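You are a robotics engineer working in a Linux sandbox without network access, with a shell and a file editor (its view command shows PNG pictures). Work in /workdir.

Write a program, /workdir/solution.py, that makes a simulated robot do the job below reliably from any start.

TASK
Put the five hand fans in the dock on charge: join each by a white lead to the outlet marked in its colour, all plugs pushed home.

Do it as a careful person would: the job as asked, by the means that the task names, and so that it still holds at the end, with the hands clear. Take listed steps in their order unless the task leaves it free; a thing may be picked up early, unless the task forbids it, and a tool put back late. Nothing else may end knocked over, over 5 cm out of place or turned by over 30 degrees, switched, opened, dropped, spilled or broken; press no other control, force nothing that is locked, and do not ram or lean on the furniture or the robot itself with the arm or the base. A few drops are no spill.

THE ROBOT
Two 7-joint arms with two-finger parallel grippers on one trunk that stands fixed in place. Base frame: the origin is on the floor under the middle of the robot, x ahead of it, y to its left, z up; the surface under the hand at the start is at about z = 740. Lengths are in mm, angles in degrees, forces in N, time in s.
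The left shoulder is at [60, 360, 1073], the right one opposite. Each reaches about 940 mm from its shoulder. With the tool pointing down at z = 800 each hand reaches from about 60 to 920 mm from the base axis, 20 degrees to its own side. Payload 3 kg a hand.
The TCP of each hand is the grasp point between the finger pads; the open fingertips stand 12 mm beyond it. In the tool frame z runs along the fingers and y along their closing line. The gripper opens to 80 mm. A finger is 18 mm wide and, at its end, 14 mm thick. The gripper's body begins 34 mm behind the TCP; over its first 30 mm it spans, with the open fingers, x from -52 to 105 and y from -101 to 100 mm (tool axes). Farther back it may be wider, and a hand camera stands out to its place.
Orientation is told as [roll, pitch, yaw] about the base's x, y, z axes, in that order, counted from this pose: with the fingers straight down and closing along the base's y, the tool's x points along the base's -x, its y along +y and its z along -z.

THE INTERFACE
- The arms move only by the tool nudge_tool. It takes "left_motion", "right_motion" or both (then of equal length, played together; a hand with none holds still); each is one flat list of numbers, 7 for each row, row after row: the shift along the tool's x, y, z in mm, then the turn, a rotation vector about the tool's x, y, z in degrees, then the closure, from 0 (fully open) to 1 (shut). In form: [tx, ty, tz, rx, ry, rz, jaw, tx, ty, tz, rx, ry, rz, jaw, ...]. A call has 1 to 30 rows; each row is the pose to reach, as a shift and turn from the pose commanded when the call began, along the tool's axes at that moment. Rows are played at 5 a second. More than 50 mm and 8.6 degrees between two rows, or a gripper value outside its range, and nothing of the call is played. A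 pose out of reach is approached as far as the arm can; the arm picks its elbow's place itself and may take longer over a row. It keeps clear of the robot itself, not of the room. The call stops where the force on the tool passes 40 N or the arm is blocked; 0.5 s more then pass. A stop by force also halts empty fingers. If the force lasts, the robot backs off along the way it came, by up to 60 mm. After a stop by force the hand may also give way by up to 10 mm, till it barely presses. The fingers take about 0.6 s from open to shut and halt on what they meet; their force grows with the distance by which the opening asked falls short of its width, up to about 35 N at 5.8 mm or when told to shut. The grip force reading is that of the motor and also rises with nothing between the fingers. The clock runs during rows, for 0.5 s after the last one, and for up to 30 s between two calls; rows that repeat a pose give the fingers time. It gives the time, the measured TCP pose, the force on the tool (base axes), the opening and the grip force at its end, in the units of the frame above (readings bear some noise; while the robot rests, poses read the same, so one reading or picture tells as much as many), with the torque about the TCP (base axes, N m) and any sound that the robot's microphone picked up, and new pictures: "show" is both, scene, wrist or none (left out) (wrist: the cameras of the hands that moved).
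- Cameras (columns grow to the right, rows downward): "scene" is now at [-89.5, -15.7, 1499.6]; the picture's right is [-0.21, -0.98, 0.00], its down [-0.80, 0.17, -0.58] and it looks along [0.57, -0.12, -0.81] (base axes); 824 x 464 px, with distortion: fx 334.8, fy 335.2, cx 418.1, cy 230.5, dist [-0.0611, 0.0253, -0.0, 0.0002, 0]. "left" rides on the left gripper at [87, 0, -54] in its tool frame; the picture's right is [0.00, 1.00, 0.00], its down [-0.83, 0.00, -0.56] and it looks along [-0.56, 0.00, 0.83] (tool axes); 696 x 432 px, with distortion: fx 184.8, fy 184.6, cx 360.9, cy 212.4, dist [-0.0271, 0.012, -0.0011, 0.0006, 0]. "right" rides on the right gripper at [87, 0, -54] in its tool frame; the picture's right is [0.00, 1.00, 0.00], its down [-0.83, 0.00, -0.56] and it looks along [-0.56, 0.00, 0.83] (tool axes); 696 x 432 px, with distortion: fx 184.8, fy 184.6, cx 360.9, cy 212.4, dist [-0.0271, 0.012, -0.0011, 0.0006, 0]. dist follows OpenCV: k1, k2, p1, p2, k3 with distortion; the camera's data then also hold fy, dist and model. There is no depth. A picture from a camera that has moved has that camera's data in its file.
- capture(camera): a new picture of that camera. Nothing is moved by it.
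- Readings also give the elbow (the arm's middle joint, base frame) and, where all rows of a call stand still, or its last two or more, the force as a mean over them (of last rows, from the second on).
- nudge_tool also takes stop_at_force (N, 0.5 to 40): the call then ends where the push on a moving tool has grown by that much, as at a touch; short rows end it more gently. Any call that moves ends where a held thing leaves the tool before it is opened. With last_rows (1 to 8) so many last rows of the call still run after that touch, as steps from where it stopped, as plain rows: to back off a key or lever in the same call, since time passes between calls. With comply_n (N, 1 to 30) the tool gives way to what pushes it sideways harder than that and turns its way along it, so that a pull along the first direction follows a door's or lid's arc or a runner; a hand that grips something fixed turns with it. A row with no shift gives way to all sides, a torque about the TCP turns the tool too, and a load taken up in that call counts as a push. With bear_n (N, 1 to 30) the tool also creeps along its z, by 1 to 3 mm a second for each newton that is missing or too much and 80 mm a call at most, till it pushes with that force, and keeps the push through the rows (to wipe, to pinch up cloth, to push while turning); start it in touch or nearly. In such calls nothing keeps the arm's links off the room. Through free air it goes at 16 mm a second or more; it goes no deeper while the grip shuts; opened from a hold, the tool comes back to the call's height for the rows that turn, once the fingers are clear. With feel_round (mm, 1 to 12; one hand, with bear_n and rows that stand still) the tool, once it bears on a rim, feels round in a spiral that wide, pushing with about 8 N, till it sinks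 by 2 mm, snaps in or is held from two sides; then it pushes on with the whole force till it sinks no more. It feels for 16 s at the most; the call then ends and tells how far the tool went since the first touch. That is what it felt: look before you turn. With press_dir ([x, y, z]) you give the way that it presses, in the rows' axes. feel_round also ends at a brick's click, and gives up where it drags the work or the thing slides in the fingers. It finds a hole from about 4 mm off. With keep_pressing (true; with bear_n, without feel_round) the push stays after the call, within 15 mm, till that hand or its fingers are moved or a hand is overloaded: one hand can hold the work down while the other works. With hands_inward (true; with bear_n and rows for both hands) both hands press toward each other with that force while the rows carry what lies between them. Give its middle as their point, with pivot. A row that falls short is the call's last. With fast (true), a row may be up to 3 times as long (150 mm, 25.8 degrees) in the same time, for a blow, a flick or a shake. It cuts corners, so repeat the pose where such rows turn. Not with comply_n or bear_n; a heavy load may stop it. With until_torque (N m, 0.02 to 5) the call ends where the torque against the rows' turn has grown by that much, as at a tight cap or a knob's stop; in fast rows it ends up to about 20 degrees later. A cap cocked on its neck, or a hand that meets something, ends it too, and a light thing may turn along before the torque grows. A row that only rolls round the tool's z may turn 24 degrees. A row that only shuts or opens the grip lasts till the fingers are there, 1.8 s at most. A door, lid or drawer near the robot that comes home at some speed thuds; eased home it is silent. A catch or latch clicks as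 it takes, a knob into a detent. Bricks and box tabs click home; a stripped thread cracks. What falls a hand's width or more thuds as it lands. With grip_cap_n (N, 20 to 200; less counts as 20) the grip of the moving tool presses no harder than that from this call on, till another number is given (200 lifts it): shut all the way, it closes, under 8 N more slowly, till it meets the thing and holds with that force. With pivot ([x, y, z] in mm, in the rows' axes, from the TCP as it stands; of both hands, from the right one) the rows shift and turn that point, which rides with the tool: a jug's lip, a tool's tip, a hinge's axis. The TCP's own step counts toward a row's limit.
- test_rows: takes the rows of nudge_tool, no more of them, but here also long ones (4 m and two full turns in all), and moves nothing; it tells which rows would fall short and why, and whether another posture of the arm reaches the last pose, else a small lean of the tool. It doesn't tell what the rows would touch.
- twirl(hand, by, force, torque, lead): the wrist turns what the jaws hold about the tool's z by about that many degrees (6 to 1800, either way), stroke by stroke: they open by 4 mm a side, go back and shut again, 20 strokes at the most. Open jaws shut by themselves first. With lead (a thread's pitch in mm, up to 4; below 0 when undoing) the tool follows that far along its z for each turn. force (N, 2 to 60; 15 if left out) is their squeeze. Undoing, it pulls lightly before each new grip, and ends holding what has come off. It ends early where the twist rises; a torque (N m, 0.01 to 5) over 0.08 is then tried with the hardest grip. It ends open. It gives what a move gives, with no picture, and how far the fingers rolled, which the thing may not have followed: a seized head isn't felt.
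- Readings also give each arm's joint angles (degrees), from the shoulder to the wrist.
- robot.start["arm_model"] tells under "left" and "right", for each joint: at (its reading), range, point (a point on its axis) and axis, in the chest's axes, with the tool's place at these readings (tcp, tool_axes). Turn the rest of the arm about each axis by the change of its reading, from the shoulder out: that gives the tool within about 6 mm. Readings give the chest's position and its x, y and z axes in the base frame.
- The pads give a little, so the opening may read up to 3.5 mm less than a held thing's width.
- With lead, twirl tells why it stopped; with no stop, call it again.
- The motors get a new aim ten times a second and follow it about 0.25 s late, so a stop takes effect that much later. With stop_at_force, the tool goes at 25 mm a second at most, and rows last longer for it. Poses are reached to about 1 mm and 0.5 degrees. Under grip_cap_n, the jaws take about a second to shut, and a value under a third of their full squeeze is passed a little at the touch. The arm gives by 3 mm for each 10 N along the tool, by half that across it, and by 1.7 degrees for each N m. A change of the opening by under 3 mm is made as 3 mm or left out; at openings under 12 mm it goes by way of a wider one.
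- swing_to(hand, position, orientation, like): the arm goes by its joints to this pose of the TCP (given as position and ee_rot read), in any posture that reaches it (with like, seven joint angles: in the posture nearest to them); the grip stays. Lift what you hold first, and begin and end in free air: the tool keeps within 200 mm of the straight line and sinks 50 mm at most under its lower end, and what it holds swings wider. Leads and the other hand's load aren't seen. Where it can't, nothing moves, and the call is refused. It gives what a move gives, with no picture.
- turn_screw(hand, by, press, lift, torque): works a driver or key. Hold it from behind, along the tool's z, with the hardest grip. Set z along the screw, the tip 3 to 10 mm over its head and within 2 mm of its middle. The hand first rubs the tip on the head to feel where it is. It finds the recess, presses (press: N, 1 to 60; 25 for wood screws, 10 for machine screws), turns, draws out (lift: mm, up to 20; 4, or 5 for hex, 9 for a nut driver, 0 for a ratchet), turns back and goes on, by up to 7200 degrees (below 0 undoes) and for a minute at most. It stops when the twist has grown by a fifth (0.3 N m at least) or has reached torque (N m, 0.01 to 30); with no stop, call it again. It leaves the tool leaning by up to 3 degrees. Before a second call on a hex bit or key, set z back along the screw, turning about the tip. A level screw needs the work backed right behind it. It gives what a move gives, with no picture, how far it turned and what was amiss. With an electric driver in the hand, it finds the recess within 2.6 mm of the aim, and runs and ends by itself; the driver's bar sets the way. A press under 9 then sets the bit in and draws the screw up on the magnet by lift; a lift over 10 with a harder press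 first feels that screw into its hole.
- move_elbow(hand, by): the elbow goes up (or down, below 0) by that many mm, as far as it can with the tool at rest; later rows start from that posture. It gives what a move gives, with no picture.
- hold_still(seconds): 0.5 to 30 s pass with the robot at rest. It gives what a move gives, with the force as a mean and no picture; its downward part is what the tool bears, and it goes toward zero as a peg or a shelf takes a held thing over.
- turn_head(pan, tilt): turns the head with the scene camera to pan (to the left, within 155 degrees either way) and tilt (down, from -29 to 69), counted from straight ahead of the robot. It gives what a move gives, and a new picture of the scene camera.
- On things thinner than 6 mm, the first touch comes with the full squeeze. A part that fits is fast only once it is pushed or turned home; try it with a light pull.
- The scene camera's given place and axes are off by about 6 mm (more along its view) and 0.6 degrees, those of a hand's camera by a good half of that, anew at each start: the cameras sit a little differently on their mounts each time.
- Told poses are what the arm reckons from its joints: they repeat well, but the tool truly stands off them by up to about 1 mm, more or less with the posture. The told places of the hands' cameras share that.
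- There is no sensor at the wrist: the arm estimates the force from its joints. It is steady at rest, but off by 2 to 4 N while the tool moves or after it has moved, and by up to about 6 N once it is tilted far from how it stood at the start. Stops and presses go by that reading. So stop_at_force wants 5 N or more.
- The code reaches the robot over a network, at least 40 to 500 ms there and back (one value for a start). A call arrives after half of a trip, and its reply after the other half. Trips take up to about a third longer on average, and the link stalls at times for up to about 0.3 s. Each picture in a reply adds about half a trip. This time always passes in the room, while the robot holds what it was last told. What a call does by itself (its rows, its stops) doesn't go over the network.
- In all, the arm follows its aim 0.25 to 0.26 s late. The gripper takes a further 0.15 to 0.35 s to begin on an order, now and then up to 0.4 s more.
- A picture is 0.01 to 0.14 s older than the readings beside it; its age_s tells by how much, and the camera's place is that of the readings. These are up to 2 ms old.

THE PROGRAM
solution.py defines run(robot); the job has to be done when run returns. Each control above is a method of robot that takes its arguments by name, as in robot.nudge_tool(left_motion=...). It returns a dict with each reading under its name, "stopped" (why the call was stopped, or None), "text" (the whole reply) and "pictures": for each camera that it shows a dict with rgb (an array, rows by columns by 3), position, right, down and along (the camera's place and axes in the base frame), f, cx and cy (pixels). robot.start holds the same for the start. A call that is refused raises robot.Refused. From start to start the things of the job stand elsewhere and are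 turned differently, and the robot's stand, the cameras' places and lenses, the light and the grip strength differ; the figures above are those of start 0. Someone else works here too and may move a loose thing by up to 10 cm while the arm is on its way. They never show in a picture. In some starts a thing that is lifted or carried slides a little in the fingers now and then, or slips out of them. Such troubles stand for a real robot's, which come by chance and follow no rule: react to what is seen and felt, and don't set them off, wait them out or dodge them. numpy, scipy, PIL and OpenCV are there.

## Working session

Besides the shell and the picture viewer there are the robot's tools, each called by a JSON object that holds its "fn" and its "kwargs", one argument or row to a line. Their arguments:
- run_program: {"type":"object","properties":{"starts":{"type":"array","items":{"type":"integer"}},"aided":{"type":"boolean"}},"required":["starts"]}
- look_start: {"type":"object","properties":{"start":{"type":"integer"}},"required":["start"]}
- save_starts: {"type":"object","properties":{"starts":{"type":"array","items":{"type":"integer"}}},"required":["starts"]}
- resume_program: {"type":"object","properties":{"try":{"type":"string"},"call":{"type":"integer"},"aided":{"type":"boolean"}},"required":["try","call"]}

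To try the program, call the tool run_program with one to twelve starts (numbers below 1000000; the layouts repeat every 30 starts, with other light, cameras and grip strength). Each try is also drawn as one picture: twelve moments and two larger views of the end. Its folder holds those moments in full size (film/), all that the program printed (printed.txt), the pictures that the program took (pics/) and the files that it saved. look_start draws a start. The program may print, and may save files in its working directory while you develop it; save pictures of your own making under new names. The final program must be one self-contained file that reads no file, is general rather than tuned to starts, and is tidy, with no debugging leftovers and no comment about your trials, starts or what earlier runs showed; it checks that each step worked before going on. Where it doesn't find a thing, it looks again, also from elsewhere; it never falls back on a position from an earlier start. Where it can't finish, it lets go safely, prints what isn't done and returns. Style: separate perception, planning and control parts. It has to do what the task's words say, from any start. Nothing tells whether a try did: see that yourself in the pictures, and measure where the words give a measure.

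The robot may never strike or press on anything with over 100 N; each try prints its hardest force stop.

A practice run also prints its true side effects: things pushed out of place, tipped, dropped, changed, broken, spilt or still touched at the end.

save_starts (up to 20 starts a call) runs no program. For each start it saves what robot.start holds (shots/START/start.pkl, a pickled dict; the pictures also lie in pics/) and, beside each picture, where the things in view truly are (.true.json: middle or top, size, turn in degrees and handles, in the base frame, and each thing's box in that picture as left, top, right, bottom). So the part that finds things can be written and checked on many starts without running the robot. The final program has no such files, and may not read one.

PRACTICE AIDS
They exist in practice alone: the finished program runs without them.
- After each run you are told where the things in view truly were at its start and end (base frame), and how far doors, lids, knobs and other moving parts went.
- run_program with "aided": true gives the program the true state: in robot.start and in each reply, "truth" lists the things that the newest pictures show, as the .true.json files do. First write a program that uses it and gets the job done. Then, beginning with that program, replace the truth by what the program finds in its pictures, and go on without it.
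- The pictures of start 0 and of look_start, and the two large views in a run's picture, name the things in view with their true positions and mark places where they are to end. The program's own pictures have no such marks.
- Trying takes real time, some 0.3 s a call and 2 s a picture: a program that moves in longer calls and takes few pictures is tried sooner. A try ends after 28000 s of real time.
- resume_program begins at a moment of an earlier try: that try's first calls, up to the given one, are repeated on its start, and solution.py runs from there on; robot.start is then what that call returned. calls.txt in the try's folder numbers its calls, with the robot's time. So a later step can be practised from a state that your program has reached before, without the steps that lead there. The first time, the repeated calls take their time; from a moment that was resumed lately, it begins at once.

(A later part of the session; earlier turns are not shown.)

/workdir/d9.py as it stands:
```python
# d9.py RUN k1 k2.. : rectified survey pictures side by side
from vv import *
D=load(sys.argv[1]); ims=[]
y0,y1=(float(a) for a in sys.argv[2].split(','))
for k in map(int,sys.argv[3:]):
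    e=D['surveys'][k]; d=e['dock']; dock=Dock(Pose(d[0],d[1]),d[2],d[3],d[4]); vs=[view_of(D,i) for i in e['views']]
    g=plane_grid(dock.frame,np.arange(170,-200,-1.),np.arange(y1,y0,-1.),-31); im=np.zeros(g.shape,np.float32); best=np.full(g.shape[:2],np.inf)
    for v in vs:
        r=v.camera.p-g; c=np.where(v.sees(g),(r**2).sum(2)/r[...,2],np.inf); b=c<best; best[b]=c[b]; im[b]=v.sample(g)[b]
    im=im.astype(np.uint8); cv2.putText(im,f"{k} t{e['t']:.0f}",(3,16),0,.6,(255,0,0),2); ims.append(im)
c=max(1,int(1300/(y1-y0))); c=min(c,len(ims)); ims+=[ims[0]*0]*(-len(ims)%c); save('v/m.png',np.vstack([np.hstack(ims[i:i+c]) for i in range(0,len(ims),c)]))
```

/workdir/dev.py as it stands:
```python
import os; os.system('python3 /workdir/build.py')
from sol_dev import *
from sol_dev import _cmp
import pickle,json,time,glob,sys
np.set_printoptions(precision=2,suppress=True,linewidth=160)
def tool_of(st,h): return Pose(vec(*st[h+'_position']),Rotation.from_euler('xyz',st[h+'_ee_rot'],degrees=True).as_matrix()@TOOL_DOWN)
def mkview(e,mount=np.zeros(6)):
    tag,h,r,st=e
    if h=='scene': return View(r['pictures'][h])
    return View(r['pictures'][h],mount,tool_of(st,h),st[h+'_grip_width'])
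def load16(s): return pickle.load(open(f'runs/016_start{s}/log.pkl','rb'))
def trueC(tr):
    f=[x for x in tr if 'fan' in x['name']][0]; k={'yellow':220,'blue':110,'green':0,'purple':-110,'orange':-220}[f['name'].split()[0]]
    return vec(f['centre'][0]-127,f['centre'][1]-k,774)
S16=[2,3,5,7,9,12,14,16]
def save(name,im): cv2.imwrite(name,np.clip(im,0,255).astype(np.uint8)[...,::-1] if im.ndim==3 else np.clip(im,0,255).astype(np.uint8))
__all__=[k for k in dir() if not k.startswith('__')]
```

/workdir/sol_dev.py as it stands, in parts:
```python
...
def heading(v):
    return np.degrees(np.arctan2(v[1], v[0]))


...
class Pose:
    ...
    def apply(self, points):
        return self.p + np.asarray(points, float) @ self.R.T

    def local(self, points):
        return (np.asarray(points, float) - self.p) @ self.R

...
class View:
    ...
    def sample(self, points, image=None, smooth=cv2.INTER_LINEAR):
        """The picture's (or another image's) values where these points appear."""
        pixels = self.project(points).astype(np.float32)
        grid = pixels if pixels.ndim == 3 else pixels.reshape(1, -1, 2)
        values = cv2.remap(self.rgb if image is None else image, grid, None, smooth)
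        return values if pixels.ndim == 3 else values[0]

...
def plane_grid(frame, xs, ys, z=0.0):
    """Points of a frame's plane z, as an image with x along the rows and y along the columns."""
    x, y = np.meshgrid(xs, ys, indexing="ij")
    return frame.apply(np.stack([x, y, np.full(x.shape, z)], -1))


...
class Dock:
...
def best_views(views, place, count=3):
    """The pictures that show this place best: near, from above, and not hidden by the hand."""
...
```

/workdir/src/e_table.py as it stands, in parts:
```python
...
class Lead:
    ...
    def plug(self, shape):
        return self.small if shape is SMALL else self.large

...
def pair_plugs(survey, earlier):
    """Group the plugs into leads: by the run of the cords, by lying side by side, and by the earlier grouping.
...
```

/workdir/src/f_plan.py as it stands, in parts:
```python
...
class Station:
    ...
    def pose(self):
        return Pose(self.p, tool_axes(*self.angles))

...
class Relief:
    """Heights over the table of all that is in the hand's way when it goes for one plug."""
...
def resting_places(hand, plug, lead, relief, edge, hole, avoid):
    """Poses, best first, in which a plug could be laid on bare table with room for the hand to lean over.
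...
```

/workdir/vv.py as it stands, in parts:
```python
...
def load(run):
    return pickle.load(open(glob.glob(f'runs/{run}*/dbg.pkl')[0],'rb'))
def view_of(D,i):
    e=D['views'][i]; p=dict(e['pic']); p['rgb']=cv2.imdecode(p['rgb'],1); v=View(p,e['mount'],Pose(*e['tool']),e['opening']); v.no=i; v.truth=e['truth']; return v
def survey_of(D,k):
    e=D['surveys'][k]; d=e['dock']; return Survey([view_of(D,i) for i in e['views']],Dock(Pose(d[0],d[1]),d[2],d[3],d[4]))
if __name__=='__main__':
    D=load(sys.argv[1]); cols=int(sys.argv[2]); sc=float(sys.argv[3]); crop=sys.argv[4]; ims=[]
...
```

{"fn": "run_program", "kwargs": {
  "starts": [0,2,4,5,6,8,9,12,15],
  "aided": true
}}

```text
start 0: the program ran to its end; ended at 1498 s after 848 calls; force stops 0; side effects: none; picture: runs/024_start0/film.png
truly, at the start (base frame, mm): white lead middle [469.0, 284.0, 742.0]; large plug middle [478.0, 170.0, 744.0], turned -171.0 degrees; small plug middle [513.0, 188.0, 744.0], turned -169.0 degrees; white lead middle [440.0, 307.0, 743.0]; large plug middle [400.0, 208.0, 744.0], turned 175.0 degrees; small plug middle [424.0, 196.0, 744.0], turned 162.0 degrees; white lead middle [362.0, -39.0, 742.0]; large plug middle [400.0, 65.0, 744.0], turned -30.0 degrees; small plug middle [433.0, 46.0, 744.0], turned -30.0 degrees; white lead middle [491.0, -382.0, 743.0]; large plug middle [516.0, -266.0, 744.0], turned -15.0 degrees; small plug middle [532.0, -293.0, 744.0], turned -8.0 degrees; white lead middle [433.0, -429.0, 745.0]; large plug middle [390.0, -329.0, 744.0], turned 22.0 degrees; small plug middle [328.0, -411.0, 730.0], turned 122.0 degrees; yellow hand fan middle [647.0, 160.0, 769.0], turned -90.0 degrees
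truly, at the end (base frame, mm): white lead middle [592.0, 99.0, 814.0]; large plug middle [520.0, 30.0, 788.0], turned 89.0 degrees; small plug middle [637.0, 49.0, 794.0], turned 91.0 degrees; white lead middle [441.0, 307.0, 742.0]; large plug middle [400.0, 208.0, 744.0], turned 175.0 degrees; small plug middle [425.0, 196.0, 744.0], turned 162.0 degrees; white lead middle [588.0, -121.0, 811.0]; large plug middle [520.0, -60.0, 788.0], turned 90.0 degrees; small plug middle [636.0, -60.0, 794.0], turned 90.0 degrees; white lead middle [491.0, -382.0, 743.0]; large plug middle [516.0, -266.0, 744.0], turned -15.0 degrees; small plug middle [532.0, -293.0, 744.0], turned -8.0 degrees; white lead middle [433.0, -429.0, 745.0]; large plug middle [390.0, -329.0, 744.0], turned 22.0 degrees; small plug middle [328.0, -411.0, 730.0], turned 122.0 degrees; orange hand fan middle [647.0, -280.0, 769.0], turned -90.0 degrees
Trying again: the small plug can't be got at.
Trying again: the small plug can't be got at.
Trying again: the small plug can't be got at.
Trying again: the small plug can't be got at.
Trying again: the small plug can't be got at.
Trying again: the small plug can't be got at.
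Trying again: the small plug can't be got at.
Trying again: the small plug can't be got at.
Trying again: the small plug can't be got at.
Trying again: the small plug can't be got at.
Trying again: the small plug can't be got at.
Trying again: the small plug can't be got at.
Trying again: the small plug can't be got at.
Trying again: the small plug can't be got at.
Trying again: the small plug can't be got at.
Trying again: the small plug can't be got at.
Trying again: the small plug can't be got at.
Trying again: the small plug can't be got at.
Trying again: the small plug can't be got at.
Trying again: the small plug can't be got at.
Trying again: the small plug can't be got at.
Trying again: the small plug can't be got at.
Trying again: the small plug can't be got at.
Trying again: the small plug can't be got at.
Trying again: the small plug can't be got at.
Trying again: the small plug can't be got at.
Trying again: the small plug can't be got at.
Trying again: the small plug can't be got at.
Trying again: the small plug can't be got at.
Trying again: the small plug can't be got at.
Trying again: the small plug can't be got at.
Trying again: the small plug can't be got at.
Trying again: the small plug can't be got at.
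Trying again: the small plug can't be got at.
Trying again: the small plug can't be got at.
Trying again: the small plug can't be got at.
Trying again: the small plug can't be got at.
Trying again: the small plug can't be got at.
Trying again: the small plug can't be got at.
Trying again: the small plug can't be got at.
Trying again: the small plug can't be got at.
Trying again: the small plug can't be got at.
seated 4

start 2: the program ran to its end; ended at 1188 s after 658 calls; force stops 1, the hardest at 40 N; side effects: none; picture: runs/024_start2/film.png
truly, at the start (base frame, mm): white lead middle [550.0, 382.0, 742.0]; large plug middle [531.0, 273.0, 744.0], turned -180.0 degrees; small plug middle [569.0, 273.0, 744.0], turned -180.0 degrees; white lead middle [431.0, 359.0, 742.0]; large plug middle [446.0, 249.0, 744.0], turned -162.0 degrees; small plug middle [482.0, 261.0, 744.0], turned -162.0 degrees; white lead middle [492.0, 4.0, 742.0]; large plug middle [468.0, 112.0, 744.0], turned 3.0 degrees; small plug middle [506.0, 114.0, 744.0], turned 3.0 degrees; white lead middle [571.0, -277.0, 742.0]; large plug middle [537.0, -174.0, 744.0], turned 14.0 degrees; small plug middle [574.0, -165.0, 744.0], turned 14.0 degrees; white lead middle [454.0, -269.0, 742.0]; large plug middle [458.0, -158.0, 744.0], turned -12.0 degrees; small plug middle [496.0, -166.0, 744.0], turned -12.0 degrees; yellow hand fan middle [697.0, 260.0, 769.0], turned -90.0 degrees
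truly, at the end (base frame, mm): white lead middle [640.0, 201.0, 812.0]; large plug middle [570.0, 130.0, 788.0], turned 91.0 degrees; small plug middle [687.0, 150.0, 794.0], turned 91.0 degrees; white lead middle [616.0, 204.0, 810.0]; large plug middle [570.0, 85.0, 788.0], turned 90.0 degrees; small plug middle [687.0, 260.0, 794.0], turned 91.0 degrees; white lead middle [620.0, 35.0, 816.0]; large plug middle [570.0, 40.0, 788.0], turned 89.0 degrees; small plug middle [688.0, 40.0, 794.0], turned 91.0 degrees; white lead middle [632.0, -123.0, 812.0]; large plug middle [570.0, -50.0, 788.0], turned 90.0 degrees; small plug middle [687.0, -70.0, 794.0], turned 90.0 degrees; white lead middle [459.0, -264.0, 742.0]; large plug middle [483.0, -152.0, 744.0], turned -18.0 degrees; small plug middle [496.0, -166.0, 744.0], turned -12.0 degrees; yellow hand fan middle [696.0, 260.0, 769.0], turned -90.0 degrees
Trying again: the small plug can't be got at.
Trying again: the small plug can't be got at.
Trying again: the small plug can't be got at.
Trying again: the small plug can't be got at.
Trying again: the small plug can't be got at.
Trying again: the small plug can't be got at.
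Trying again: the small plug can't be got at.
Trying again: the small plug can't be got at.
Trying again: the small plug can't be got at.
Trying again: the small plug can't be got at.
Trying again: the small plug can't be got at.
Trying again: the small plug can't be got at.
Trying again: the small plug can't be got at.
Trying again: the small plug can't be got at.
seated 8

start 4: the program ran to its end; ended at 860 s after 480 calls; force stops 0; side effects: none; picture: runs/024_start4/film.png
truly, at the start (base frame, mm): white lead middle [640.0, 327.0, 742.0]; large plug middle [582.0, 233.0, 744.0], turned 158.0 degrees; small plug middle [617.0, 218.0, 744.0], turned 158.0 degrees; white lead middle [522.0, 249.0, 742.0]; large plug middle [542.0, 140.0, 744.0], turned -160.0 degrees; small plug middle [578.0, 153.0, 744.0], turned -160.0 degrees; white lead middle [480.0, -22.0, 742.0]; large plug middle [488.0, 89.0, 744.0], turned -14.0 degrees; small plug middle [525.0, 79.0, 744.0], turned -14.0 degrees; white lead middle [567.0, -345.0, 742.0]; large plug middle [586.0, -234.0, 744.0], turned -22.0 degrees; small plug middle [620.0, -249.0, 744.0], turned -24.0 degrees; white lead middle [514.0, -277.0, 742.0]; large plug middle [520.0, -166.0, 744.0], turned -9.0 degrees; small plug middle [555.0, -175.0, 744.0], turned -21.0 degrees; yellow hand fan middle [747.0, 210.0, 769.0], turned -90.0 degrees
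truly, at the end (base frame, mm): white lead middle [667.0, 154.0, 810.0]; large plug middle [620.0, 35.0, 788.0], turned 91.0 degrees; small plug middle [736.0, 210.0, 794.0], turned 92.0 degrees; white lead middle [694.0, 149.0, 810.0]; large plug middle [620.0, 80.0, 788.0], turned 90.0 degrees; small plug middle [737.0, 99.0, 794.0], turned 91.0 degrees; white lead middle [684.0, -71.0, 811.0]; large plug middle [620.0, -10.0, 788.0], turned 90.0 degrees; small plug middle [737.0, -10.0, 794.0], turned 89.0 degrees; white lead middle [670.0, -175.0, 808.0]; large plug middle [620.0, -55.0, 788.0], turned 90.0 degrees; small plug middle [737.0, -230.0, 794.0], turned 89.0 degrees; white lead middle [698.0, -168.0, 809.0]; large plug middle [620.0, -100.0, 788.0], turned 90.0 degrees; small plug middle [737.0, -120.0, 794.0], turned 90.0 degrees
seated 10

start 5: the program ran to its end; ended at 1322 s after 651 calls; force stops 1, the hardest at 40 N; side effects: none; picture: runs/024_start5/film.png
truly, at the start (base frame, mm): white lead middle [455.0, 226.0, 742.0]; large plug middle [426.0, 119.0, 744.0], turned 175.0 degrees; small plug middle [464.0, 116.0, 744.0], turned 175.0 degrees; white lead middle [334.0, 199.0, 742.0]; large plug middle [347.0, 89.0, 744.0], turned -164.0 degrees; small plug middle [383.0, 100.0, 744.0], turned -164.0 degrees; white lead middle [380.0, -138.0, 742.0]; large plug middle [361.0, -60.0, 744.0], turned 25.0 degrees; small plug middle [395.0, -44.0, 744.0], turned 25.0 degrees; white lead middle [482.0, -354.0, 742.0]; large plug middle [434.0, -262.0, 744.0], turned 33.0 degrees; small plug middle [466.0, -241.0, 744.0], turned 33.0 degrees; white lead middle [352.0, -325.0, 742.0]; large plug middle [351.0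, -214.0, 745.0], turned -9.0 degrees; small plug middle [388.0, -220.0, 744.0], turned -9.0 degrees; yellow hand fan middle [597.0, 160.0, 769.0], turned -90.0 degrees
truly, at the end (base frame, mm): white lead middle [585.0, 114.0, 795.0]; large plug middle [456.0, 75.0, 746.0], turned 108.0 degrees; small plug middle [587.0, 50.0, 794.0], turned 90.0 degrees; white lead middle [524.0, 95.0, 798.0]; large plug middle [470.0, -15.0, 788.0], turned 91.0 degrees; small plug middle [587.0, 160.0, 794.0], turned 91.0 degrees; white lead middle [540.0, -115.0, 813.0]; large plug middle [470.0, -60.0, 788.0], turned 90.0 degrees; small plug middle [587.0, -60.0, 794.0], turned 90.0 degrees; white lead middle [504.0, -228.0, 817.0]; large plug middle [469.0, -105.0, 788.0], turned 90.0 degrees; small plug middle [586.0, -281.0, 794.0], turned 89.0 degrees; white lead middle [542.0, -221.0, 808.0]; large plug middle [469.0, -150.0, 788.0], turned 90.0 degrees; small plug middle [587.0, -170.0, 794.0], turned 89.0 degrees; orange hand fan middle [596.0, -281.0, 769.0], turned -90.0 degrees
Trying again: the large plug can't be got at.
Trying again: the large plug can't be got at.
Trying again: the large plug can't be got at.
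Trying again: the large plug can't be got at.
Trying again: the large plug can't be got at.
Trying again: the large plug can't be got at.
Trying again: the large plug can't be got at.
Trying again: the large plug can't be got at.
Trying again: the large plug can't be got at.
Trying again: the large plug can't be got at.
Trying again: the large plug can't be got at.
Trying again: the large plug can't be got at.
Trying again: the large plug can't be got at.
Trying again: the large plug can't be got at.
Trying again: the large plug is no longer where it was.
Trying again: the right arm didn't get through.
seated 9

start 6: the program ran to its end; ended at 1801 s after 1023 calls; force stops 0; side effects: none; picture: runs/024_start6/film.png
truly, at the start (base frame, mm): white lead middle [433.0, 317.0, 742.0]; large plug middle [421.0, 207.0, 744.0], turned -176.0 degrees; small plug middle [459.0, 209.0, 744.0], turned -176.0 degrees; white lead middle [325.0, 308.0, 742.0]; large plug middle [335.0, 198.0, 744.0], turned -165.0 degrees; small plug middle [372.0, 207.0, 744.0], turned -165.0 degrees; white lead middle [347.0, -8.0, 742.0]; large plug middle [351.0, 103.0, 744.0], turned -12.0 degrees; small plug middle [388.0, 95.0, 744.0], turned -12.0 degrees; white lead middle [414.0, -222.0, 742.0]; large plug middle [392.0, -113.0, 744.0], turned 1.0 degrees; small plug middle [430.0, -112.0, 744.0], turned 1.0 degrees; white lead middle [324.0, -283.0, 742.0]; large plug middle [336.0, -173.0, 744.0], turned -16.0 degrees; small plug middle [373.0, -183.0, 744.0], turned -16.0 degrees; yellow hand fan middle [597.0, 260.0, 769.0], turned -90.0 degrees
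truly, at the end (base frame, mm): white lead middle [585.0, 191.0, 787.0]; large plug middle [439.0, 168.0, 745.0], turned 107.0 degrees; small plug middle [588.0, 151.0, 794.0], turned 91.0 degrees; white lead middle [323.0, 307.0, 742.0]; large plug middle [335.0, 198.0, 744.0], turned -166.0 degrees; small plug middle [352.0, 204.0, 744.0], turned -175.0 degrees; white lead middle [533.0, -20.0, 805.0]; large plug middle [469.0, 40.0, 788.0], turned 90.0 degrees; small plug middle [587.0, 40.0, 794.0], turned 88.0 degrees; white lead middle [539.0, -68.0, 809.0]; large plug middle [470.0, -50.0, 788.0], turned -90.0 degrees; small plug middle [588.0, -70.0, 794.0], turned -91.0 degrees; white lead middle [525.0, -116.0, 807.0]; large plug middle [470.0, -5.0, 788.0], turned 90.0 degrees; small plug middle [587.0, -180.0, 794.0], turned 89.0 degrees; yellow hand fan middle [597.0, 260.0, 769.0], turned -90.0 degrees
Trying again: the large plug didn't go into its hole.
Trying again: the large plug can't be got at.
Trying again: the large plug can't be got at.
Trying again: the large plug can't be got at.
Trying again: the large plug can't be got at.
Trying again: the large plug can't be got at.
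Trying again: the large plug can't be got at.
Trying again: the large plug can't be got at.
Trying again: the large plug can't be got at.
Trying again: the large plug can't be got at.
Trying again: the large plug can't be got at.
Trying again: the large plug can't be got at.
Trying again: the large plug can't be got at.
Trying again: the large plug can't be got at.
Trying again: the large plug can't be got at.
Trying again: the small plug is no longer where it was.
Trying again: the small plug is no longer where it was.
Trying again: the small plug can't be got at.
Trying again: the small plug can't be got at.
Trying again: the small plug can't be got at.
Trying again: the small plug can't be got at.
Trying again: the small plug can't be got at.
Trying again: the small plug can't be got at.
Trying again: the small plug can't be got at.
Trying again: the small plug can't be got at.
Trying again: the small plug can't be got at.
Trying again: the small plug can't be got at.
Trying again: the small plug can't be got at.
Trying again: the small plug can't be got at.
Trying again: the small plug can't be got at.
Trying again: the small plug can't be got at.
Trying again: the small plug can't be got at.
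seated 7

start 8: the program ran to its end; ended at 1694 s after 905 calls; force stops 1, the hardest at 40 N; side effects: none; picture: runs/024_start8/film.png
truly, at the start (base frame, mm): white lead middle [411.0, 353.0, 742.0]; large plug middle [384.0, 246.0, 744.0], turned 176.0 degrees; small plug middle [422.0, 243.0, 744.0], turned 176.0 degrees; white lead middle [330.0, 402.0, 742.0]; large plug middle [310.0, 294.0, 744.0], turned 180.0 degrees; small plug middle [348.0, 293.0, 744.0], turned 180.0 degrees; white lead middle [332.0, 69.0, 742.0]; large plug middle [302.0, 176.0, 744.0], turned 6.0 degrees; small plug middle [340.0, 180.0, 744.0], turned 6.0 degrees; white lead middle [399.0, -238.0, 743.0]; large plug middle [386.0, -132.0, 744.0], turned -4.0 degrees; small plug middle [424.0, -126.0, 744.0], turned -6.0 degrees; white lead middle [360.0, -320.0, 743.0]; large plug middle [315.0, -213.0, 744.0], turned 14.0 degrees; small plug middle [360.0, -214.0, 744.0], turned 16.0 degrees; orange hand fan middle [547.0, -180.0, 769.0], turned -90.0 degrees
truly, at the end (base frame, mm): white lead middle [492.0, 201.0, 811.0]; large plug middle [420.0, 130.0, 788.0], turned 91.0 degrees; small plug middle [538.0, 151.0, 794.0], turned 91.0 degrees; white lead middle [465.0, 205.0, 811.0]; large plug middle [420.0, 85.0, 788.0], turned 90.0 degrees; small plug middle [537.0, 260.0, 794.0], turned 91.0 degrees; white lead middle [319.0, -4.0, 748.0]; large plug middle [302.0, 176.0, 744.0], turned 6.0 degrees; small plug middle [302.0, -121.0, 751.0], turned 160.0 degrees; white lead middle [473.0, -108.0, 792.0]; large plug middle [420.0, -50.0, 788.0], turned 89.0 degrees; small plug middle [536.0, -70.0, 794.0], turned 88.0 degrees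; white lead middle [433.0, -213.0, 747.0]; large plug middle [317.0, -211.0, 744.0], turned 50.0 degrees; small plug middle [377.0, -96.0, 744.0], turned 55.0 degrees; yellow hand fan middle [546.0, 260.0, 769.0], turned -90.0 degrees
Trying again: the small plug is no longer where it was.
Trying again: the small plug is no longer where it was.
Trying again: the small plug is no longer where it was.
Trying again: the small plug is no longer where it was.
Trying again: the small plug is no longer where it was.
Trying again: the small plug is no longer where it was.
Trying again: the small plug is no longer where it was.
Trying again: the small plug is no longer where it was.
Trying again: the small plug is no longer where it was.
Trying again: the small plug is no longer where it was.
Trying again: the small plug is no longer where it was.
Trying again: the small plug can't be got at.
Trying again: the small plug can't be got at.
Trying again: the small plug can't be got at.
Trying again: the small plug can't be got at.
Trying again: the small plug can't be got at.
Trying again: the small plug can't be got at.
Trying again: the small plug can't be got at.
Trying again: the small plug can't be got at.
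Trying again: the small plug can't be got at.
Trying again: the small plug can't be got at.
Trying again: the small plug can't be got at.
Trying again: the small plug can't be got at.
Trying again: the small plug can't be got at.
Trying again: the small plug can't be got at.
seated 6

start 9: the program ran to its end; ended at 1874 s after 1119 calls; force stops 0; side effects: none; picture: runs/024_start9/film.png
truly, at the start (base frame, mm): white lead middle [500.0, 242.0, 743.0]; large plug middle [479.0, 133.0, 744.0], turned 179.0 degrees; small plug middle [517.0, 133.0, 744.0], turned -179.0 degrees; white lead middle [452.0, 257.0, 742.0]; large plug middle [392.0, 164.0, 744.0], turned 157.0 degrees; small plug middle [427.0, 149.0, 744.0], turned 159.0 degrees; white lead middle [409.0, -111.0, 742.0]; large plug middle [416.0, 0.0, 744.0], turned -14.0 degrees; small plug middle [453.0, -9.0, 744.0], turned -14.0 degrees; white lead middle [458.0, -322.0, 742.0]; large plug middle [444.0, -212.0, 744.0], turned -3.0 degrees; small plug middle [482.0, -214.0, 744.0], turned -3.0 degrees; white lead middle [426.0, -411.0, 743.0]; large plug middle [409.0, -301.0, 744.0], turned -1.0 degrees; small plug middle [447.0, -302.0, 744.0], turned -2.0 degrees; orange hand fan middle [647.0, -280.0, 769.0], turned -90.0 degrees
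truly, at the end (base frame, mm): white lead middle [546.0, 138.0, 776.0]; large plug middle [385.0, 236.0, 748.0], turned 68.0 degrees; small plug middle [638.0, 50.0, 794.0], turned 91.0 degrees; white lead middle [452.0, 257.0, 742.0]; large plug middle [392.0, 164.0, 744.0], turned 157.0 degrees; small plug middle [427.0, 149.0, 744.0], turned 159.0 degrees; white lead middle [427.0, -23.0, 742.0]; large plug middle [398.0, 103.0, 744.0], turned 13.0 degrees; small plug middle [483.0, 61.0, 744.0], turned -2.0 degrees; white lead middle [582.0, -209.0, 805.0]; large plug middle [520.0, -150.0, 788.0], turned 90.0 degrees; small plug middle [637.0, -170.0, 794.0], turned 89.0 degrees; white lead middle [542.0, -318.0, 758.0]; large plug middle [412.0, -293.0, 744.0], turned 63.0 degrees; small plug middle [533.0, -198.0, 749.0], turned 28.0 degrees; orange hand fan middle [647.0, -280.0, 769.0], turned -90.0 degrees
Trying again: the right arm didn't get through.
Trying again: the right arm didn't get through.
Trying again: the small plug can't be got at.
Trying again: the small plug can't be got at.
Trying again: the small plug can't be got at.
Trying again: the small plug can't be got at.
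Trying again: the small plug can't be got at.
Trying again: the small plug can't be got at.
Trying again: the small plug can't be got at.
Trying again: the small plug can't be got at.
Trying again: the small plug can't be got at.
Trying again: the small plug can't be got at.
Trying again: the small plug can't be got at.
Trying again: the large plug isn't in sight.
Trying again: the large plug can't be got at.
Trying again: the large plug isn't in sight.
Trying again: the large plug isn't in sight.
Trying again: the large plug isn't in sight.
Trying again: the small plug can't be got at.
Trying again: the small plug can't be got at.
Trying again: the small plug can't be got at.
Trying again: the small plug can't be got at.
Trying again: the small plug can't be got at.
Trying again: the small plug can't be got at.
Trying again: the small plug can't be got at.
Trying again: the small plug can't be got at.
Trying again: the small plug can't be got at.
Trying again: the small plug can't be got at.
Trying again: the small plug can't be got at.
Trying again: the small plug can't be got at.
Trying again: the small plug can't be got at.
Trying again: the small plug can't be got at.
Trying again: the small plug can't be got at.
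Trying again: the small plug can't be got at.
Trying again: the small plug can't be got at.
Trying again: the small plug can't be got at.
Trying again: the small plug can't be got at.
Trying again: the small plug can't be got at.
Trying again: the small plug can't be got at.
Trying again: the small plug can't be got at.
Trying again: the small plug can't be got at.
Trying again: the small plug can't be got at.
Trying again: the small plug can't be got at.
Trying again: the small plug can't be got at.
Trying again: the small plug can't be got at.
seated 3

start 12: the program ran to its end; ended at 1408 s after 743 calls; force stops 0; side effects: none; picture: runs/024_start12/film.png
truly, at the start (base frame, mm): white lead middle [578.0, 284.0, 743.0]; large plug middle [528.0, 185.0, 745.0], turned 164.0 degrees; small plug middle [567.0, 173.0, 744.0], turned 163.0 degrees; white lead middle [528.0, 189.0, 742.0]; large plug middle [446.0, 114.0, 744.0], turned 142.0 degrees; small plug middle [476.0, 91.0, 744.0], turned 143.0 degrees; white lead middle [478.0, -186.0, 742.0]; large plug middle [459.0, -87.0, 744.0], turned 21.0 degrees; small plug middle [494.0, -73.0, 744.0], turned 21.0 degrees; white lead middle [534.0, -313.0, 742.0]; large plug middle [497.0, -207.0, 744.0], turned 4.0 degrees; small plug middle [535.0, -204.0, 744.0], turned 3.0 degrees; white lead middle [481.0, -422.0, 742.0]; large plug middle [456.0, -314.0, 744.0], turned 3.0 degrees; small plug middle [494.0, -312.0, 744.0], turned 3.0 degrees; yellow hand fan middle [697.0, 160.0, 769.0], turned -90.0 degrees
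truly, at the end (base frame, mm): white lead middle [714.0, 123.0, 789.0]; large plug middle [587.0, 98.0, 750.0], turned -68.0 degrees; small plug middle [687.0, 160.0, 794.0], turned -91.0 degrees; white lead middle [635.0, 89.0, 795.0]; large plug middle [570.0, 30.0, 788.0], turned 91.0 degrees; small plug middle [687.0, 50.0, 794.0], turned 91.0 degrees; white lead middle [628.0, -124.0, 815.0]; large plug middle [570.0, -60.0, 788.0], turned 90.0 degrees; small plug middle [688.0, -60.0, 794.0], turned 89.0 degrees; white lead middle [652.0, -217.0, 812.0]; large plug middle [570.0, -150.0, 788.0], turned 90.0 degrees; small plug middle [687.0, -170.0, 794.0], turned 90.0 degrees; white lead middle [618.0, -225.0, 809.0]; large plug middle [570.0, -105.0, 788.0], turned 91.0 degrees; small plug middle [687.0, -280.0, 794.0], turned 89.0 degrees; orange hand fan middle [696.0, -280.0, 769.0], turned -90.0 degrees
Trying again: the small plug is no longer where it was.
Trying again: the small plug isn't in sight.
Trying again: the small plug is no longer where it was.
Trying again: the fingers met something above the plug.
Trying again: the small plug can't be got at.
Trying again: the fingers met something above the plug.
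Trying again: the fingers met something above the plug.
Trying again: the large plug can't be got at.
Trying again: the large plug can't be got at.
Trying again: the large plug can't be got at.
Trying again: the large plug can't be got at.
Trying again: the large plug can't be got at.
Trying again: the large plug can't be got at.
Trying again: the large plug can't be got at.
Trying again: the large plug can't be got at.
Trying again: the large plug can't be got at.
Trying again: the large plug can't be got at.
Trying again: the large plug can't be got at.
Trying again: the large plug can't be got at.
Trying again: the large plug can't be got at.
Trying again: the large plug can't be got at.
seated 9

start 15: the program ran to its end; ended at 1745 s after 904 calls; force stops 1, the hardest at 40 N; side effects: none; picture: runs/024_start15/film.png
truly, at the start (base frame, mm): white lead middle [486.0, 404.0, 744.0]; large plug middle [487.0, 293.0, 745.0], turned -170.0 degrees; small plug middle [524.0, 300.0, 744.0], turned -171.0 degrees; white lead middle [467.0, 347.0, 743.0]; large plug middle [391.0, 266.0, 744.0], turned 149.0 degrees; small plug middle [424.0, 246.0, 744.0], turned 147.0 degrees; white lead middle [458.0, -2.0, 750.0]; large plug middle [414.0, 30.0, 744.0], turned 29.0 degrees; small plug middle [448.0, 48.0, 744.0], turned 28.0 degrees; white lead middle [512.0, -218.0, 742.0]; large plug middle [490.0, -109.0, 744.0], turned 2.0 degrees; small plug middle [528.0, -108.0, 744.0], turned 2.0 degrees; white lead middle [407.0, -182.0, 742.0]; large plug middle [411.0, -71.0, 744.0], turned -12.0 degrees; small plug middle [448.0, -78.0, 744.0], turned -12.0 degrees; yellow hand fan middle [647.0, 310.0, 769.0], turned -90.0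 degrees
truly, at the end (base frame, mm): white lead middle [578.0, 233.0, 795.0]; large plug middle [520.0, 180.0, 788.0], turned 90.0 degrees; small plug middle [637.0, 200.0, 794.0], turned 91.0 degrees; white lead middle [477.0, 200.0, 750.0]; large plug middle [416.0, 238.0, 744.0], turned -98.0 degrees; small plug middle [394.0, 73.0, 744.0], turned -47.0 degrees; white lead middle [594.0, 68.0, 804.0]; large plug middle [466.0, 53.0, 758.0], turned -37.0 degrees; small plug middle [637.0, 91.0, 794.0], turned 89.0 degrees; white lead middle [566.0, -10.0, 812.0]; large plug middle [520.0, 0.0, 788.0], turned 90.0 degrees; small plug middle [636.0, -20.0, 794.0], turned 92.0 degrees; white lead middle [575.0, -67.0, 807.0]; large plug middle [520.0, 45.0, 788.0], turned 89.0 degrees; small plug middle [638.0, -130.0, 794.0], turned 89.0 degrees; yellow hand fan middle [647.0, 310.0, 769.0], turned -90.0 degrees
Trying again: the large plug isn't in sight.
Trying again: the large plug isn't in sight.
Trying again: the large plug isn't in sight.
Trying again: the large plug isn't in sight.
Trying again: the large plug isn't in sight.
Trying again: the large plug isn't in sight.
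Trying again: the large plug isn't in sight.
Trying again: the large plug isn't in sight.
Trying again: the large plug isn't in sight.
Trying again: the large plug isn't in sight.
Trying again: the large plug isn't in sight.
Trying again: the large plug isn't in sight.
Trying again: the large plug isn't in sight.
Trying again: the large plug isn't in sight.
Trying again: the small plug can't be got at.
Trying again: the small plug can't be got at.
Trying again: the small plug can't be got at.
Trying again: the fingers met something above the plug.
Trying again: the small plug can't be got at.
Trying again: the small plug can't be got at.
Trying again: the small plug can't be got at.
seated 7
```

```bash
cd /workdir
cat > d11.py <<'E'
# stuck states: first survey before each run of "can't be got at"
from vv import *
import re
def stuck(run):
    L=open(glob.glob(f'runs/{run}*/log.txt')[0]).read().split('\n'); out=[]; k=None; lead=None; prev=None
    for l in L:
        m=re.search(r'survey (\d+) ',l)
        if m: k=int(m.group(1))
        m=re.search(r'\*\[(\S+) (\S+)',l)
        if m: lead=m.groups()
        if 'SETBACK' in l and ("can't be" in l or 'in sight' in l):
            t=lead[0 if 'small' in l else 1]; key=(t,l[-14:]); 
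            if t!='-':
                xy=np.array([float(a) for a in t.split(',')])
                if any(o[2] is not None and np.linalg.norm(o[2]-xy)<10 for o in out): continue
                out.append((run,k,xy,'small' if 'small' in l else 'large'))
            elif not any(o[2] is None for o in out): out.append((run,k,None,'unseen'))
    return out
def stitched(D,k,c,half=110,px=.75):
    e=D['surveys'][k]; d=e['dock']; dock=Dock(Pose(d[0],d[1]),d[2],d[3],d[4]); vs=[view_of(D,i) for i in e['views']]
    g=plane_grid(dock.frame,np.arange(c[0]+half,c[0]-half,-px),np.arange(c[1]+half,c[1]-half,-px),-30)
    P=dock.frame.apply((c[0],c[1],-30)); v=best_views(vs,P)[0]
    return v.sample(g).astype(np.uint8)
if __name__=='__main__':
  ims=[]
  for s in sys.argv[2:]:
    run=f'{sys.argv[1]}_start{s}/'[:-1]; S=stuck(run+'/../'+run); D=pickle.load(open(f'runs/{run}/dbg.pkl','rb'))
    for _,k,xy,what in S:
        print(s,k,xy,what)
        if xy is None: continue
        im=stitched(D,k,xy,90,.7); cv2.putText(im,f"s{s} k{k} {what[0]} {xy[0]:.0f},{xy[1]:.0f}",(3,14),0,.5,(255,0,0),2); cv2.circle(im,(128,128),3,(255,0,0),-1); ims.append(im)
  c=5; ims+=[ims[0]*0]*(-len(ims)%c); save('v/m.png',np.vstack([np.hstack(ims[i:i+c]) for i in range(0,len(ims),c)]))
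E
sed -i "s#L=open(glob.glob(f'runs/{run}\*/log.txt')\[0\])#L=open(f'runs/{run}/log.txt')#; s#stuck(run+'/../'+run)#stuck(run)#" d11.py; python3 d11.py 024 0 2 5 6 8 9 12 15
```

```text
0 7 [  12. -232.] small
0 21 [-96. 255.] small
2 15 [ -73. -205.] small
5 4 [-16. 135.] large
6 6 [-31. 128.] large
6 25 [-118.  163.] small
6 39 [-110. -215.] small
8 27 [ -43. -136.] small
9 4 [-37. 120.] small
9 16 None unseen
9 20 [ -74. -241.] large
9 46 [  13. -138.] small
12 7 None unseen
12 13 [  4. 171.] small
12 18 [ 17. 158.] large
15 2 None unseen
15 25 [-89. 139.] small
```

View /workdir/v/m.png

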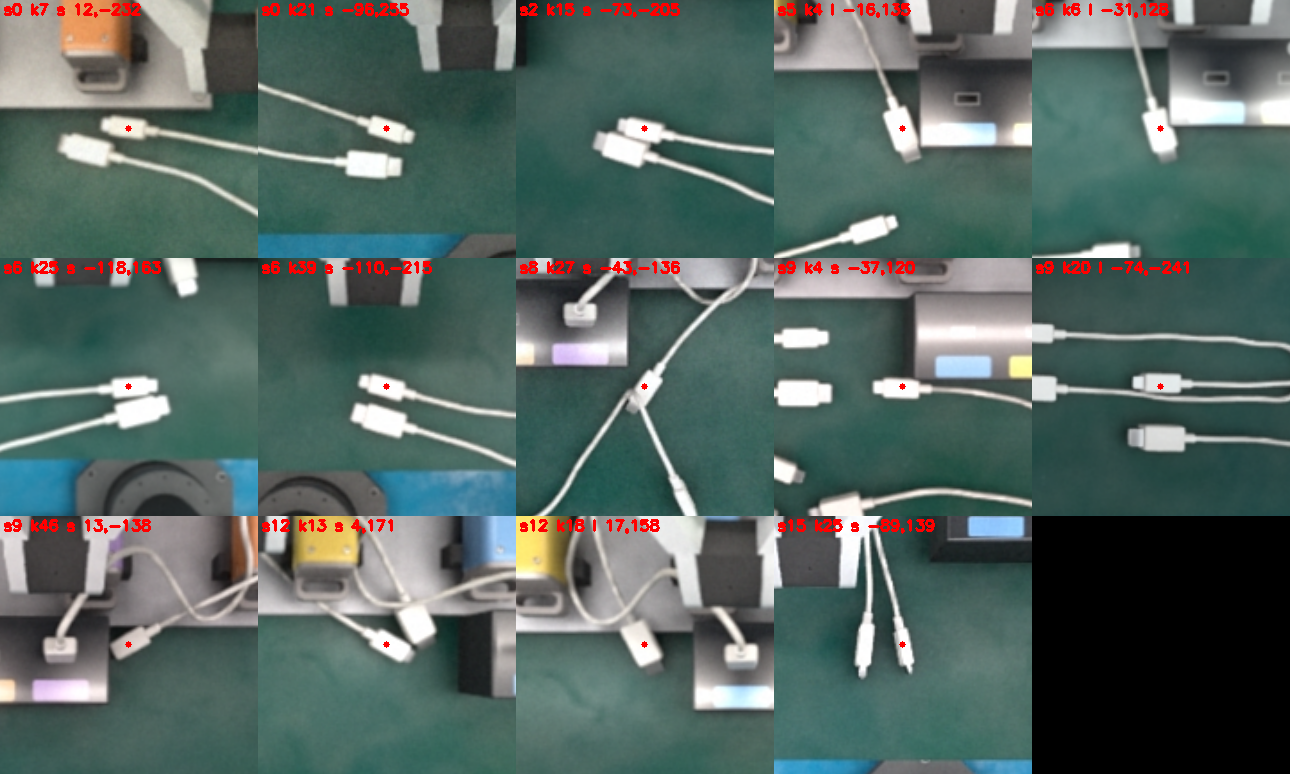

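```bash
cd /workdir && cat > d12.py <<'E'
import re,sys,glob,numpy as np
for f in sorted(sum([glob.glob(f'runs/{a}*/log.txt') for a in sys.argv[1:]],[])):
    prev=None; out=[]
    for l in open(f):
        m=re.search(r'FAN (\d)',l)
        if m: fan=int(m.group(1)); prev=None
        m=re.search(r'\*\[(\S+) (\S+)',l)
        if m:
            s,L=m.groups()
            if s!='-': prev=(s,L)
            elif prev:
                S=np.array([117,(2-fan)*110.]); d=lambda t:-1 if t=='-' else np.linalg.norm(np.array(eval(t))-S)
                out.append(f"f{fan} {prev[1]}({d(prev[1]):.0f})>{L}({d(L):.0f})"); prev=None
    print(f.split('/')[1][4:],' | '.join(out))
E
python3 d12.py 023 024
```

```text
start1 f2 -105,109(247)>-86,115(233) | f1 -64,176(193)>-48,158(172) | f3 -80,-173(207)>-90,-150(211) | f0 -91,257(211)>-71,239(189) | f4 -113,-267(235)>-86,-256(206)
start3 f2 -113,59(237)>-94,78(225) | f1 -40,190(176)>-32,182(165) | f3 -38,-204(181)>-30,-201(173) | f0 -119,191(238)>-71,194(190) | f4 -115,-207(232)>-75,-203(193)
start7 f2 -154,56(277)>-126,5(243) | f1 -47,191(183)>-41,188(176) | f3 -42,-300(248)>-49,-278(236) | f0 -121,169(243)>-70,181(191) | f4 -129,-191(248)>-82,-195(201)
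start0 f2 -119,125(267)>-87,111(232) | f1 -41,228(197)>-31,214(181)
start12 f2 -110,-27(229)>-93,0(210) | f1 -123,174(248)>-113,178(240) | f3 -72,-146(192)>-72,-146(192) | f3 -72,-146(192)>-55,-132(173) | f0 -(-1)>17,158(118) | f4 -113,-253(232)>-87,-242(205)
start15 f2 -105,-60(230)>-(-1) | f1 -134,240(283)>-94,213(235) | f3 -143,-62(264)>-135,-65(256) | f4 -109,-161(234)>-71,-167(195)
start2 f2 -144,94(277)>-130,114(272) | f1 -38,232(197)>-31,218(183) | f3 -133,-150(253)>-106,-154(227) | f0 -123,209(240)>-75,209(192)
start4 f2 -131,98(267)>-97,87(231) | f1 -77,150(198)>-64,129(182) | f3 -100,-154(221)>-83,-139(202) | f0 -91,240(209)>-75,232(192) | f4 -34,-223(151)>-20,-212(137)
start5 f2 -109,0(226)>-89,8(206) | f1 -44,177(174)>-16,135(135) | f3 -118,-153(239)>-92,-138(211) | f0 -123,147(251)>-72,163(197) | f4 -36,-201(154)>-28,-191(148)
start6 f2 -118,62(243)>-97,57(221) | f1 -49,166(175)>-31,128(149) | f3 -74,-138(193)>-52,-124(170) | f4 -133,-212(250)>-85,-211(202)
start8 f1 -90,196(224)>-76,174(203) | f3 -81,-194(215)>-80,-190(213) | f0 -110,252(229)>-83,241(201)
start9 f1 -41,191(178)>-(-1) | f3 -75,-152(197)>-79,-150(200)
```

```bash
cd /workdir && grep -v -E "leads|joints|   !" runs/024_start8/log.txt | sed -n 3,40p | cut -c1-150; echo; grep -v -E "joints|   !" runs/024_start9/log.txt | sed -n 3,34p | cut -c1-170
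```

```text
[72] survey 0 [5, 6, 7, 8, 14, 15, 16, 17] 11 plugs; s[ 381. -299.  747.] h-79 r90 p-0 s0.60 FALSE
[72] FAN 2 -168.0
[92] survey 1 [18, 19, 20, 21, 22] 11 plugs; s[ 380. -295.  747.] h102 r90 p0 s0.60 FALSE
[92] carry small 0.0 [340.3 178.8 752.8] [-84.3   0.    0. ] [ 287.7 -155.4  743.3] 45.0
[102] close 23 s[339. 181. 744.] h95 r0 p-0 s0.89 e[-1.3 -0.4  0.3] tilt90
[107] down -0.16 [-0.3  0.9  0.5]
[108] grip 12.1
[117] down 0.08 [ 0.6 -0.1  0.9]
[121] close 24 s[ 295. -151.  747.] h-149 r90 p0 s0.88 e[-0.5  2.4  0.2] tilt80
[137] survey 2 [25, 26, 27, 28, 29] 11 plugs; s[ 295. -149.  747.] h-147 r90 p-0 s0.70 e[-0.8  2.4  0.8] tilt77 / s[ 381. -300.  747.] h-78 r90 p-0 s0
[137] scrape small [ 301.6 -159.6  761.5] [-57.  10.   0.] [-7.6 11.7 -0. ]
[148] close 30 s[ 295. -149.  747.] h-153 r90 p-0 s0.31 e[-0.6  2.4  0.6] tilt77
[148] SETBACK the small plug is no longer where it was
[171] survey 3 [31, 32, 33, 34, 35] 11 plugs; s[ 295. -149.  747.] h-147 r90 p-0 s0.68 e[-0.1  2.4  0.9] tilt77 / s[ 380. -298.  747.] h-78 r90 p-0 s0
[171] scrape small [ 302.2 -159.3  761.5] [-57.2  10.    0. ] [-7.6 11.8 -0. ]
[183] close 36 s[ 295. -149.  747.] h-153 r90 p-0 s0.30 e[-0.6  2.4  0.8] tilt77
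[183] SETBACK the small plug is no longer where it was
[204] survey 4 [37, 38, 39, 40, 41, 42] 11 plugs; s[ 295. -149.  747.] h-148 r90 p-0 s0.71 e[-0.3  2.4  0.8] tilt77 / s[ 381. -298.  747.] h-78 r90 p-
[204] scrape small [ 301.9 -159.4  761.5] [-57.7  10.    0. ] [-7.5 11.8 -0. ]
[215] close 43 s[ 295. -149.  747.] h-153 r90 p-0 s0.30 e[-0.4  2.4  0.7] tilt77
[215] SETBACK the small plug is no longer where it was
[237] survey 5 [44, 45, 46, 47, 48, 49] 11 plugs; s[ 380. -295.  747.] h101 r90 p0 s0.73 FALSE / s[ 295. -148.  749.] h-148 r83 p-7 s0.58 e[ 0.1 -0.1 
[237] scrape small [ 301.4 -158.2  765.9] [-58.3  10.    0. ] [-7.4 11.9 -0. ]
[254] close 50 s[ 298. -150.  745.] h-158 r0 p-0 s0.58 e[ 1.5 -3.3  4.4] tilt77
[254] SETBACK the small plug is no longer where it was
[272] survey 6 [51, 52, 53, 54, 55, 56] 12 plugs; s[ 380. -294.  747.] h-78 r90 p-0 s0.74 FALSE / s[ 295. -149.  747.] h-150 r90 p-0 s0.51 e[-0.8  1.7
[272] scrape small [ 300.8 -159.6  762.2] [-60.  10.   0.] [-7.  12.1 -0. ]
[294] close 57 s[ 298. -151.  745.] h-159 r0 p0 s0.51 e[ 1.5 -3.7  4.4] tilt77
[299] down -0.12 [-1.6  0.9  0.1]
[317] survey 7 [58, 59, 60, 61, 62, 63] 12 plugs; s[ 379. -293.  747.] h-79 r90 p-0 s0.73 FALSE / s[ 294. -138.  747.] h-157 r90 p-0 s0.51 e[-0.4  2.7
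[317] scrape small [ 299.  -149.8  762.2] [-67.2  10.    0. ] [-5.4 12.9 -0. ]
[342] close 64 s[ 297. -142.  745.] h-167 r0 p-0 s0.53 e[ 1.3 -5.3  5.4] tilt77
[342] SETBACK the small plug is no longer where it was
[360] survey 8 [65, 66, 67, 68, 69, 70] 12 plugs; s[ 381. -296.  747.] h104 r90 p-0 s0.72 FALSE / s[ 294. -137.  747.] h-154 r90 p-0 s0.49 e[-0.3  2.6
[360] scrape small [ 299.2 -148.5  762.2] [-64.3  10.    0. ] [-6.1 12.6 -0. ]
[378] close 71 s[ 297. -142.  745.] h-167 r0 p0 s0.54 e[ 1.8 -5.2  5.4] tilt77
[378] SETBACK the small plug is no longer where it was
[396] survey 9 [72, 73, 74, 75, 76, 77] 12 plugs; s[ 380. -294.  747.] h-79 r90 p-0 s0.71 FALSE / s[ 294. -137.  749.] h-155 r84 p-8 s0.56 e[-0.5  0.6

[63] survey 0 [5, 6, 7, 8, 14, 15, 16, 17] 10 plugs; 
[63] FAN 2 -170.0
[84] survey 1 [18, 19, 20, 21, 22] 10 plugs; 
[84]   leads [-93,208 -128,222 d5c] [-2,191 -40,191 d10c] *[-66,50 -103,59 d16c] [-37,-153 -75,-152 d13c] [-71,-241 -110,-240 d12c]
[84] carry small 3.7 [452.  -18.8 755. ] [-104.1  -15.     0. ] [377.2  30.4 743.6] -90.0
[97] close 23 s[454.  -8. 744.] h76 r0 p-0 s0.96 e[-0.9  1.  -0.1] tilt90
[102] down 0.39 [ 4.1 -0.3  3. ]
[103] grip 11.9
[108] down 0.75 [ 2.3 -0.4  2.4]
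[111] stopped stopped in row 4 (right hand): the force on the tool changed by as much as was asked; the  [0.5 6.2 4.6]
[111] SETBACK the right arm didn't get through
[126] survey 2 [24, 25, 26, 27, 28] 10 plugs; 
[126]   leads [-93,207 -128,222 d7c] *[-145,87 -103,62 d89] [-37,-153 -75,-151 d16c] [-2,191 -40,191 d10c] [-71,-240 -109,-240 d14c]
[139] close 29 s[375.  28. 744.] h91 r0 p-0 s0.95 e[-0.1  1.4 -0.1] tilt89
[144] down 0.39 [3.8 0.8 3.5]
[145] grip 12.1
[149] stopped stopped in row 10 (right hand): the held thing left the tool; the commanded pose is now th [ 2.9 -1.1  1.1]
[149] SETBACK the right arm didn't get through
[164] survey 3 [30, 31, 32, 33, 34, 35] 10 plugs; l[ 446. -302.  745.] h-98 r0 p-0 s0.46 FALSE
[164]   leads [-93,207 -127,222 d5c] [-2,191 -40,191 d7c] *[-58,77 -98,66 d39c] [-37,-152 -75,-151 d16c] [- -109,-240 d60]
[164] carry large 0.0 [422.3   6.6 753.1] [-87.4   0.    0. ] [397.3 105.4 744.4] -60.0
[176] close 36 l[422.   9. 745.] h93 r0 p-0 s0.74 e[-2.5  1.  -0.8] tilt90
[181] down 0.21 [ 2.7 -1.9  0.5]
[182] grip 16.1
[187] down 0.55 [ 4.5 -1.2  2.5]
[203] survey 4 [37, 38, 39, 40, 41, 42] 10 plugs; l[ 446. -302.  745.] h-98 r0 p-0 s0.49 FALSE
[203]   leads [-2,191 -40,191 d7c] [-93,208 -127,222 d5c] [-37,-153 -75,-151 d13c] *[-37,120 -122,162 d29c] [- -109,-240 d60]
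[203] SETBACK the small plug can't be got at
[229] survey 5 [43, 44, 45, 46, 47, 48] 10 plugs; 
[229]   leads [-36,-152 -75,-150 d13c] [-94,209 -128,223 d7c] *[-37,120 -123,163 d15c] [-3,192 -41,193 d12c] [-71,-239 -109,-238 d25c]
[229] SETBACK the small plug can't be got at
[252] survey 6 [49, 50, 51, 52, 53, 54] 10 plugs; 
```

```bash
cd /workdir && cat > d13.py <<'E'
from vv import *
D=load(sys.argv[1]); S=survey_of(D,int(sys.argv[2])); hand=sys.argv[3]; xy=np.array(eval(sys.argv[4])); F=S.dock.frame
leads=pair_plugs(S,[]); plug=min(S.plugs,key=lambda p:np.linalg.norm(F.local(p.pose.p)[:2]-xy)); lead=[l for l in leads if plug in l.plugs][0]
print(F.p,F.local(plug.pose.p),heading(plug.axis))
R=Relief(S,leads,plug,False)
for p in resting_places(hand,plug,lead,R,-168,S.dock.sockets[2],[])[:10]: print(F.local(p.p)[:2].round(),round(heading(-p.R[:,0])),end=' | ')
E
python3 d13.py 024_start8 1 right "(-80,140)"; echo; python3 d13.py 024_start8 1 left "(-80,140)"; python3 d9.py 024_start8 -330,320 1 2; cp v/m.png v/m1.png; python3 d9.py 024_start9 -100,330 15 16 17; grep -v -E "joints|   !|leads" runs/024_start9/log.txt | awk '/survey 15 /,/survey 19 /' | cut -c1-150
```

```text
[419.94  39.46 773.56] [-79.74 139.25 -29.8 ] 95.67715095535435
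[-132. -195.] 45 | [-122. -195.] 45 | [-132. -180.] 60 | [-112. -195.] 75 | [-132. -195.] 30 | [-102. -195.] 75 | [-122. -180.] 60 | [-142.  -45.] -15 | [-142. -165.] 30 | [-142.  -45.] 0 | 
[419.94  39.46 773.56] [-79.74 139.25 -29.8 ] 95.67715095535435
[-92. 195.] -75 | [-102.  195.] -75 | [-132.  195.] -105 | [-132.  195.] -15 | [-132.  195.] 0 | [-122.  195.] 0 | [-132.  195.] -45 | [-92. 180.] 45 | [-92. 195.] 45 | [-142.  180.] -45 | [481] survey 15 [103, 104, 105, 106, 107] 10 plugs; 
[481] carry small 0.75 [517.2 126.1 752.7] [90.3  0.   0. ] [ 375.1 -135.2  743.3] 90.0
[496] close 108 s[517. 131. 744.] h-90 r0 p-0 s0.87 e[-1.9 -0.3  0.3] tilt90
[501] down 0.16 [-0.2  1.4  2.2]
[502] grip 12.1
[509] down 0.9 [-0.7  1.   4. ]
[513] close 109 s[ 375. -130.  744.] h-106 r0 p0 s0.93 e[-0.5  0.7  0.2] tilt89
[517] down 0.64 [-0.9 -1.1  0.4]
[518] grip 12.1
[525] held 110 s[637.  48. 880.] h-83 r83 p-89 s0.56 e[ 0.2 -1.1 -0.7] tilt2
[525] held change [-0.4  0.5 -0. ] [-0.  -0.1  1. ] 12.1
[525] hole 0.25
[530] aim (0, 0) [0.5 0.2 3.1]
[534] push [-0.  -0.6 -6.4] [-4.5  0.2  4. ] ['snap'] 12.1
[538] after 111
[549] survey 16 [112, 113, 114, 115, 116] 9 plugs; s[462. 135. 748.] h171 r1 p-0 s0.61 FALSE
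[549] SETBACK the large plug isn't in sight
[568] survey 17 [117, 118, 119, 120, 121] 9 plugs; l[460. 135. 748.] h171 r90 p-0 s0.47 e[-0.8 -0.5  0.1] tilt90
[568] scrape large [462.2 148.1 765.3] [81.4 10.   0. ] [ -2.1 -13.8  -0. ]
[582] close 122 l[461. 137. 745.] h171 r0 p-0 s0.69 e[0.  2.3 3.5] tilt90
[587] down -0.14 [-0.8  0.2  0.4]
[602] survey 18 [123, 124, 125, 126, 127] 9 plugs; l[460. 124. 748.] h173 r90 p-0 s0.45 e[-0.3 -0.5  0.9] tilt90
[602] scrape large [461.1 137.4 765.4] [83.4 10.   0. ] [ -1.6 -13.9  -0. ]
[615] close 128 l[461. 127. 745.] h173 r0 p0 s0.69 e[0.5 1.9 3.5] tilt90
[619] down -0.06 [ 0.5 -0.6  0.9]
[634] survey 19 [129, 130, 131, 132, 133] 9 plugs; l[459. 115. 749.] h-2 r90 p0 s0.59 e[ 1.2 -0.5 -0.4] tilt90
```

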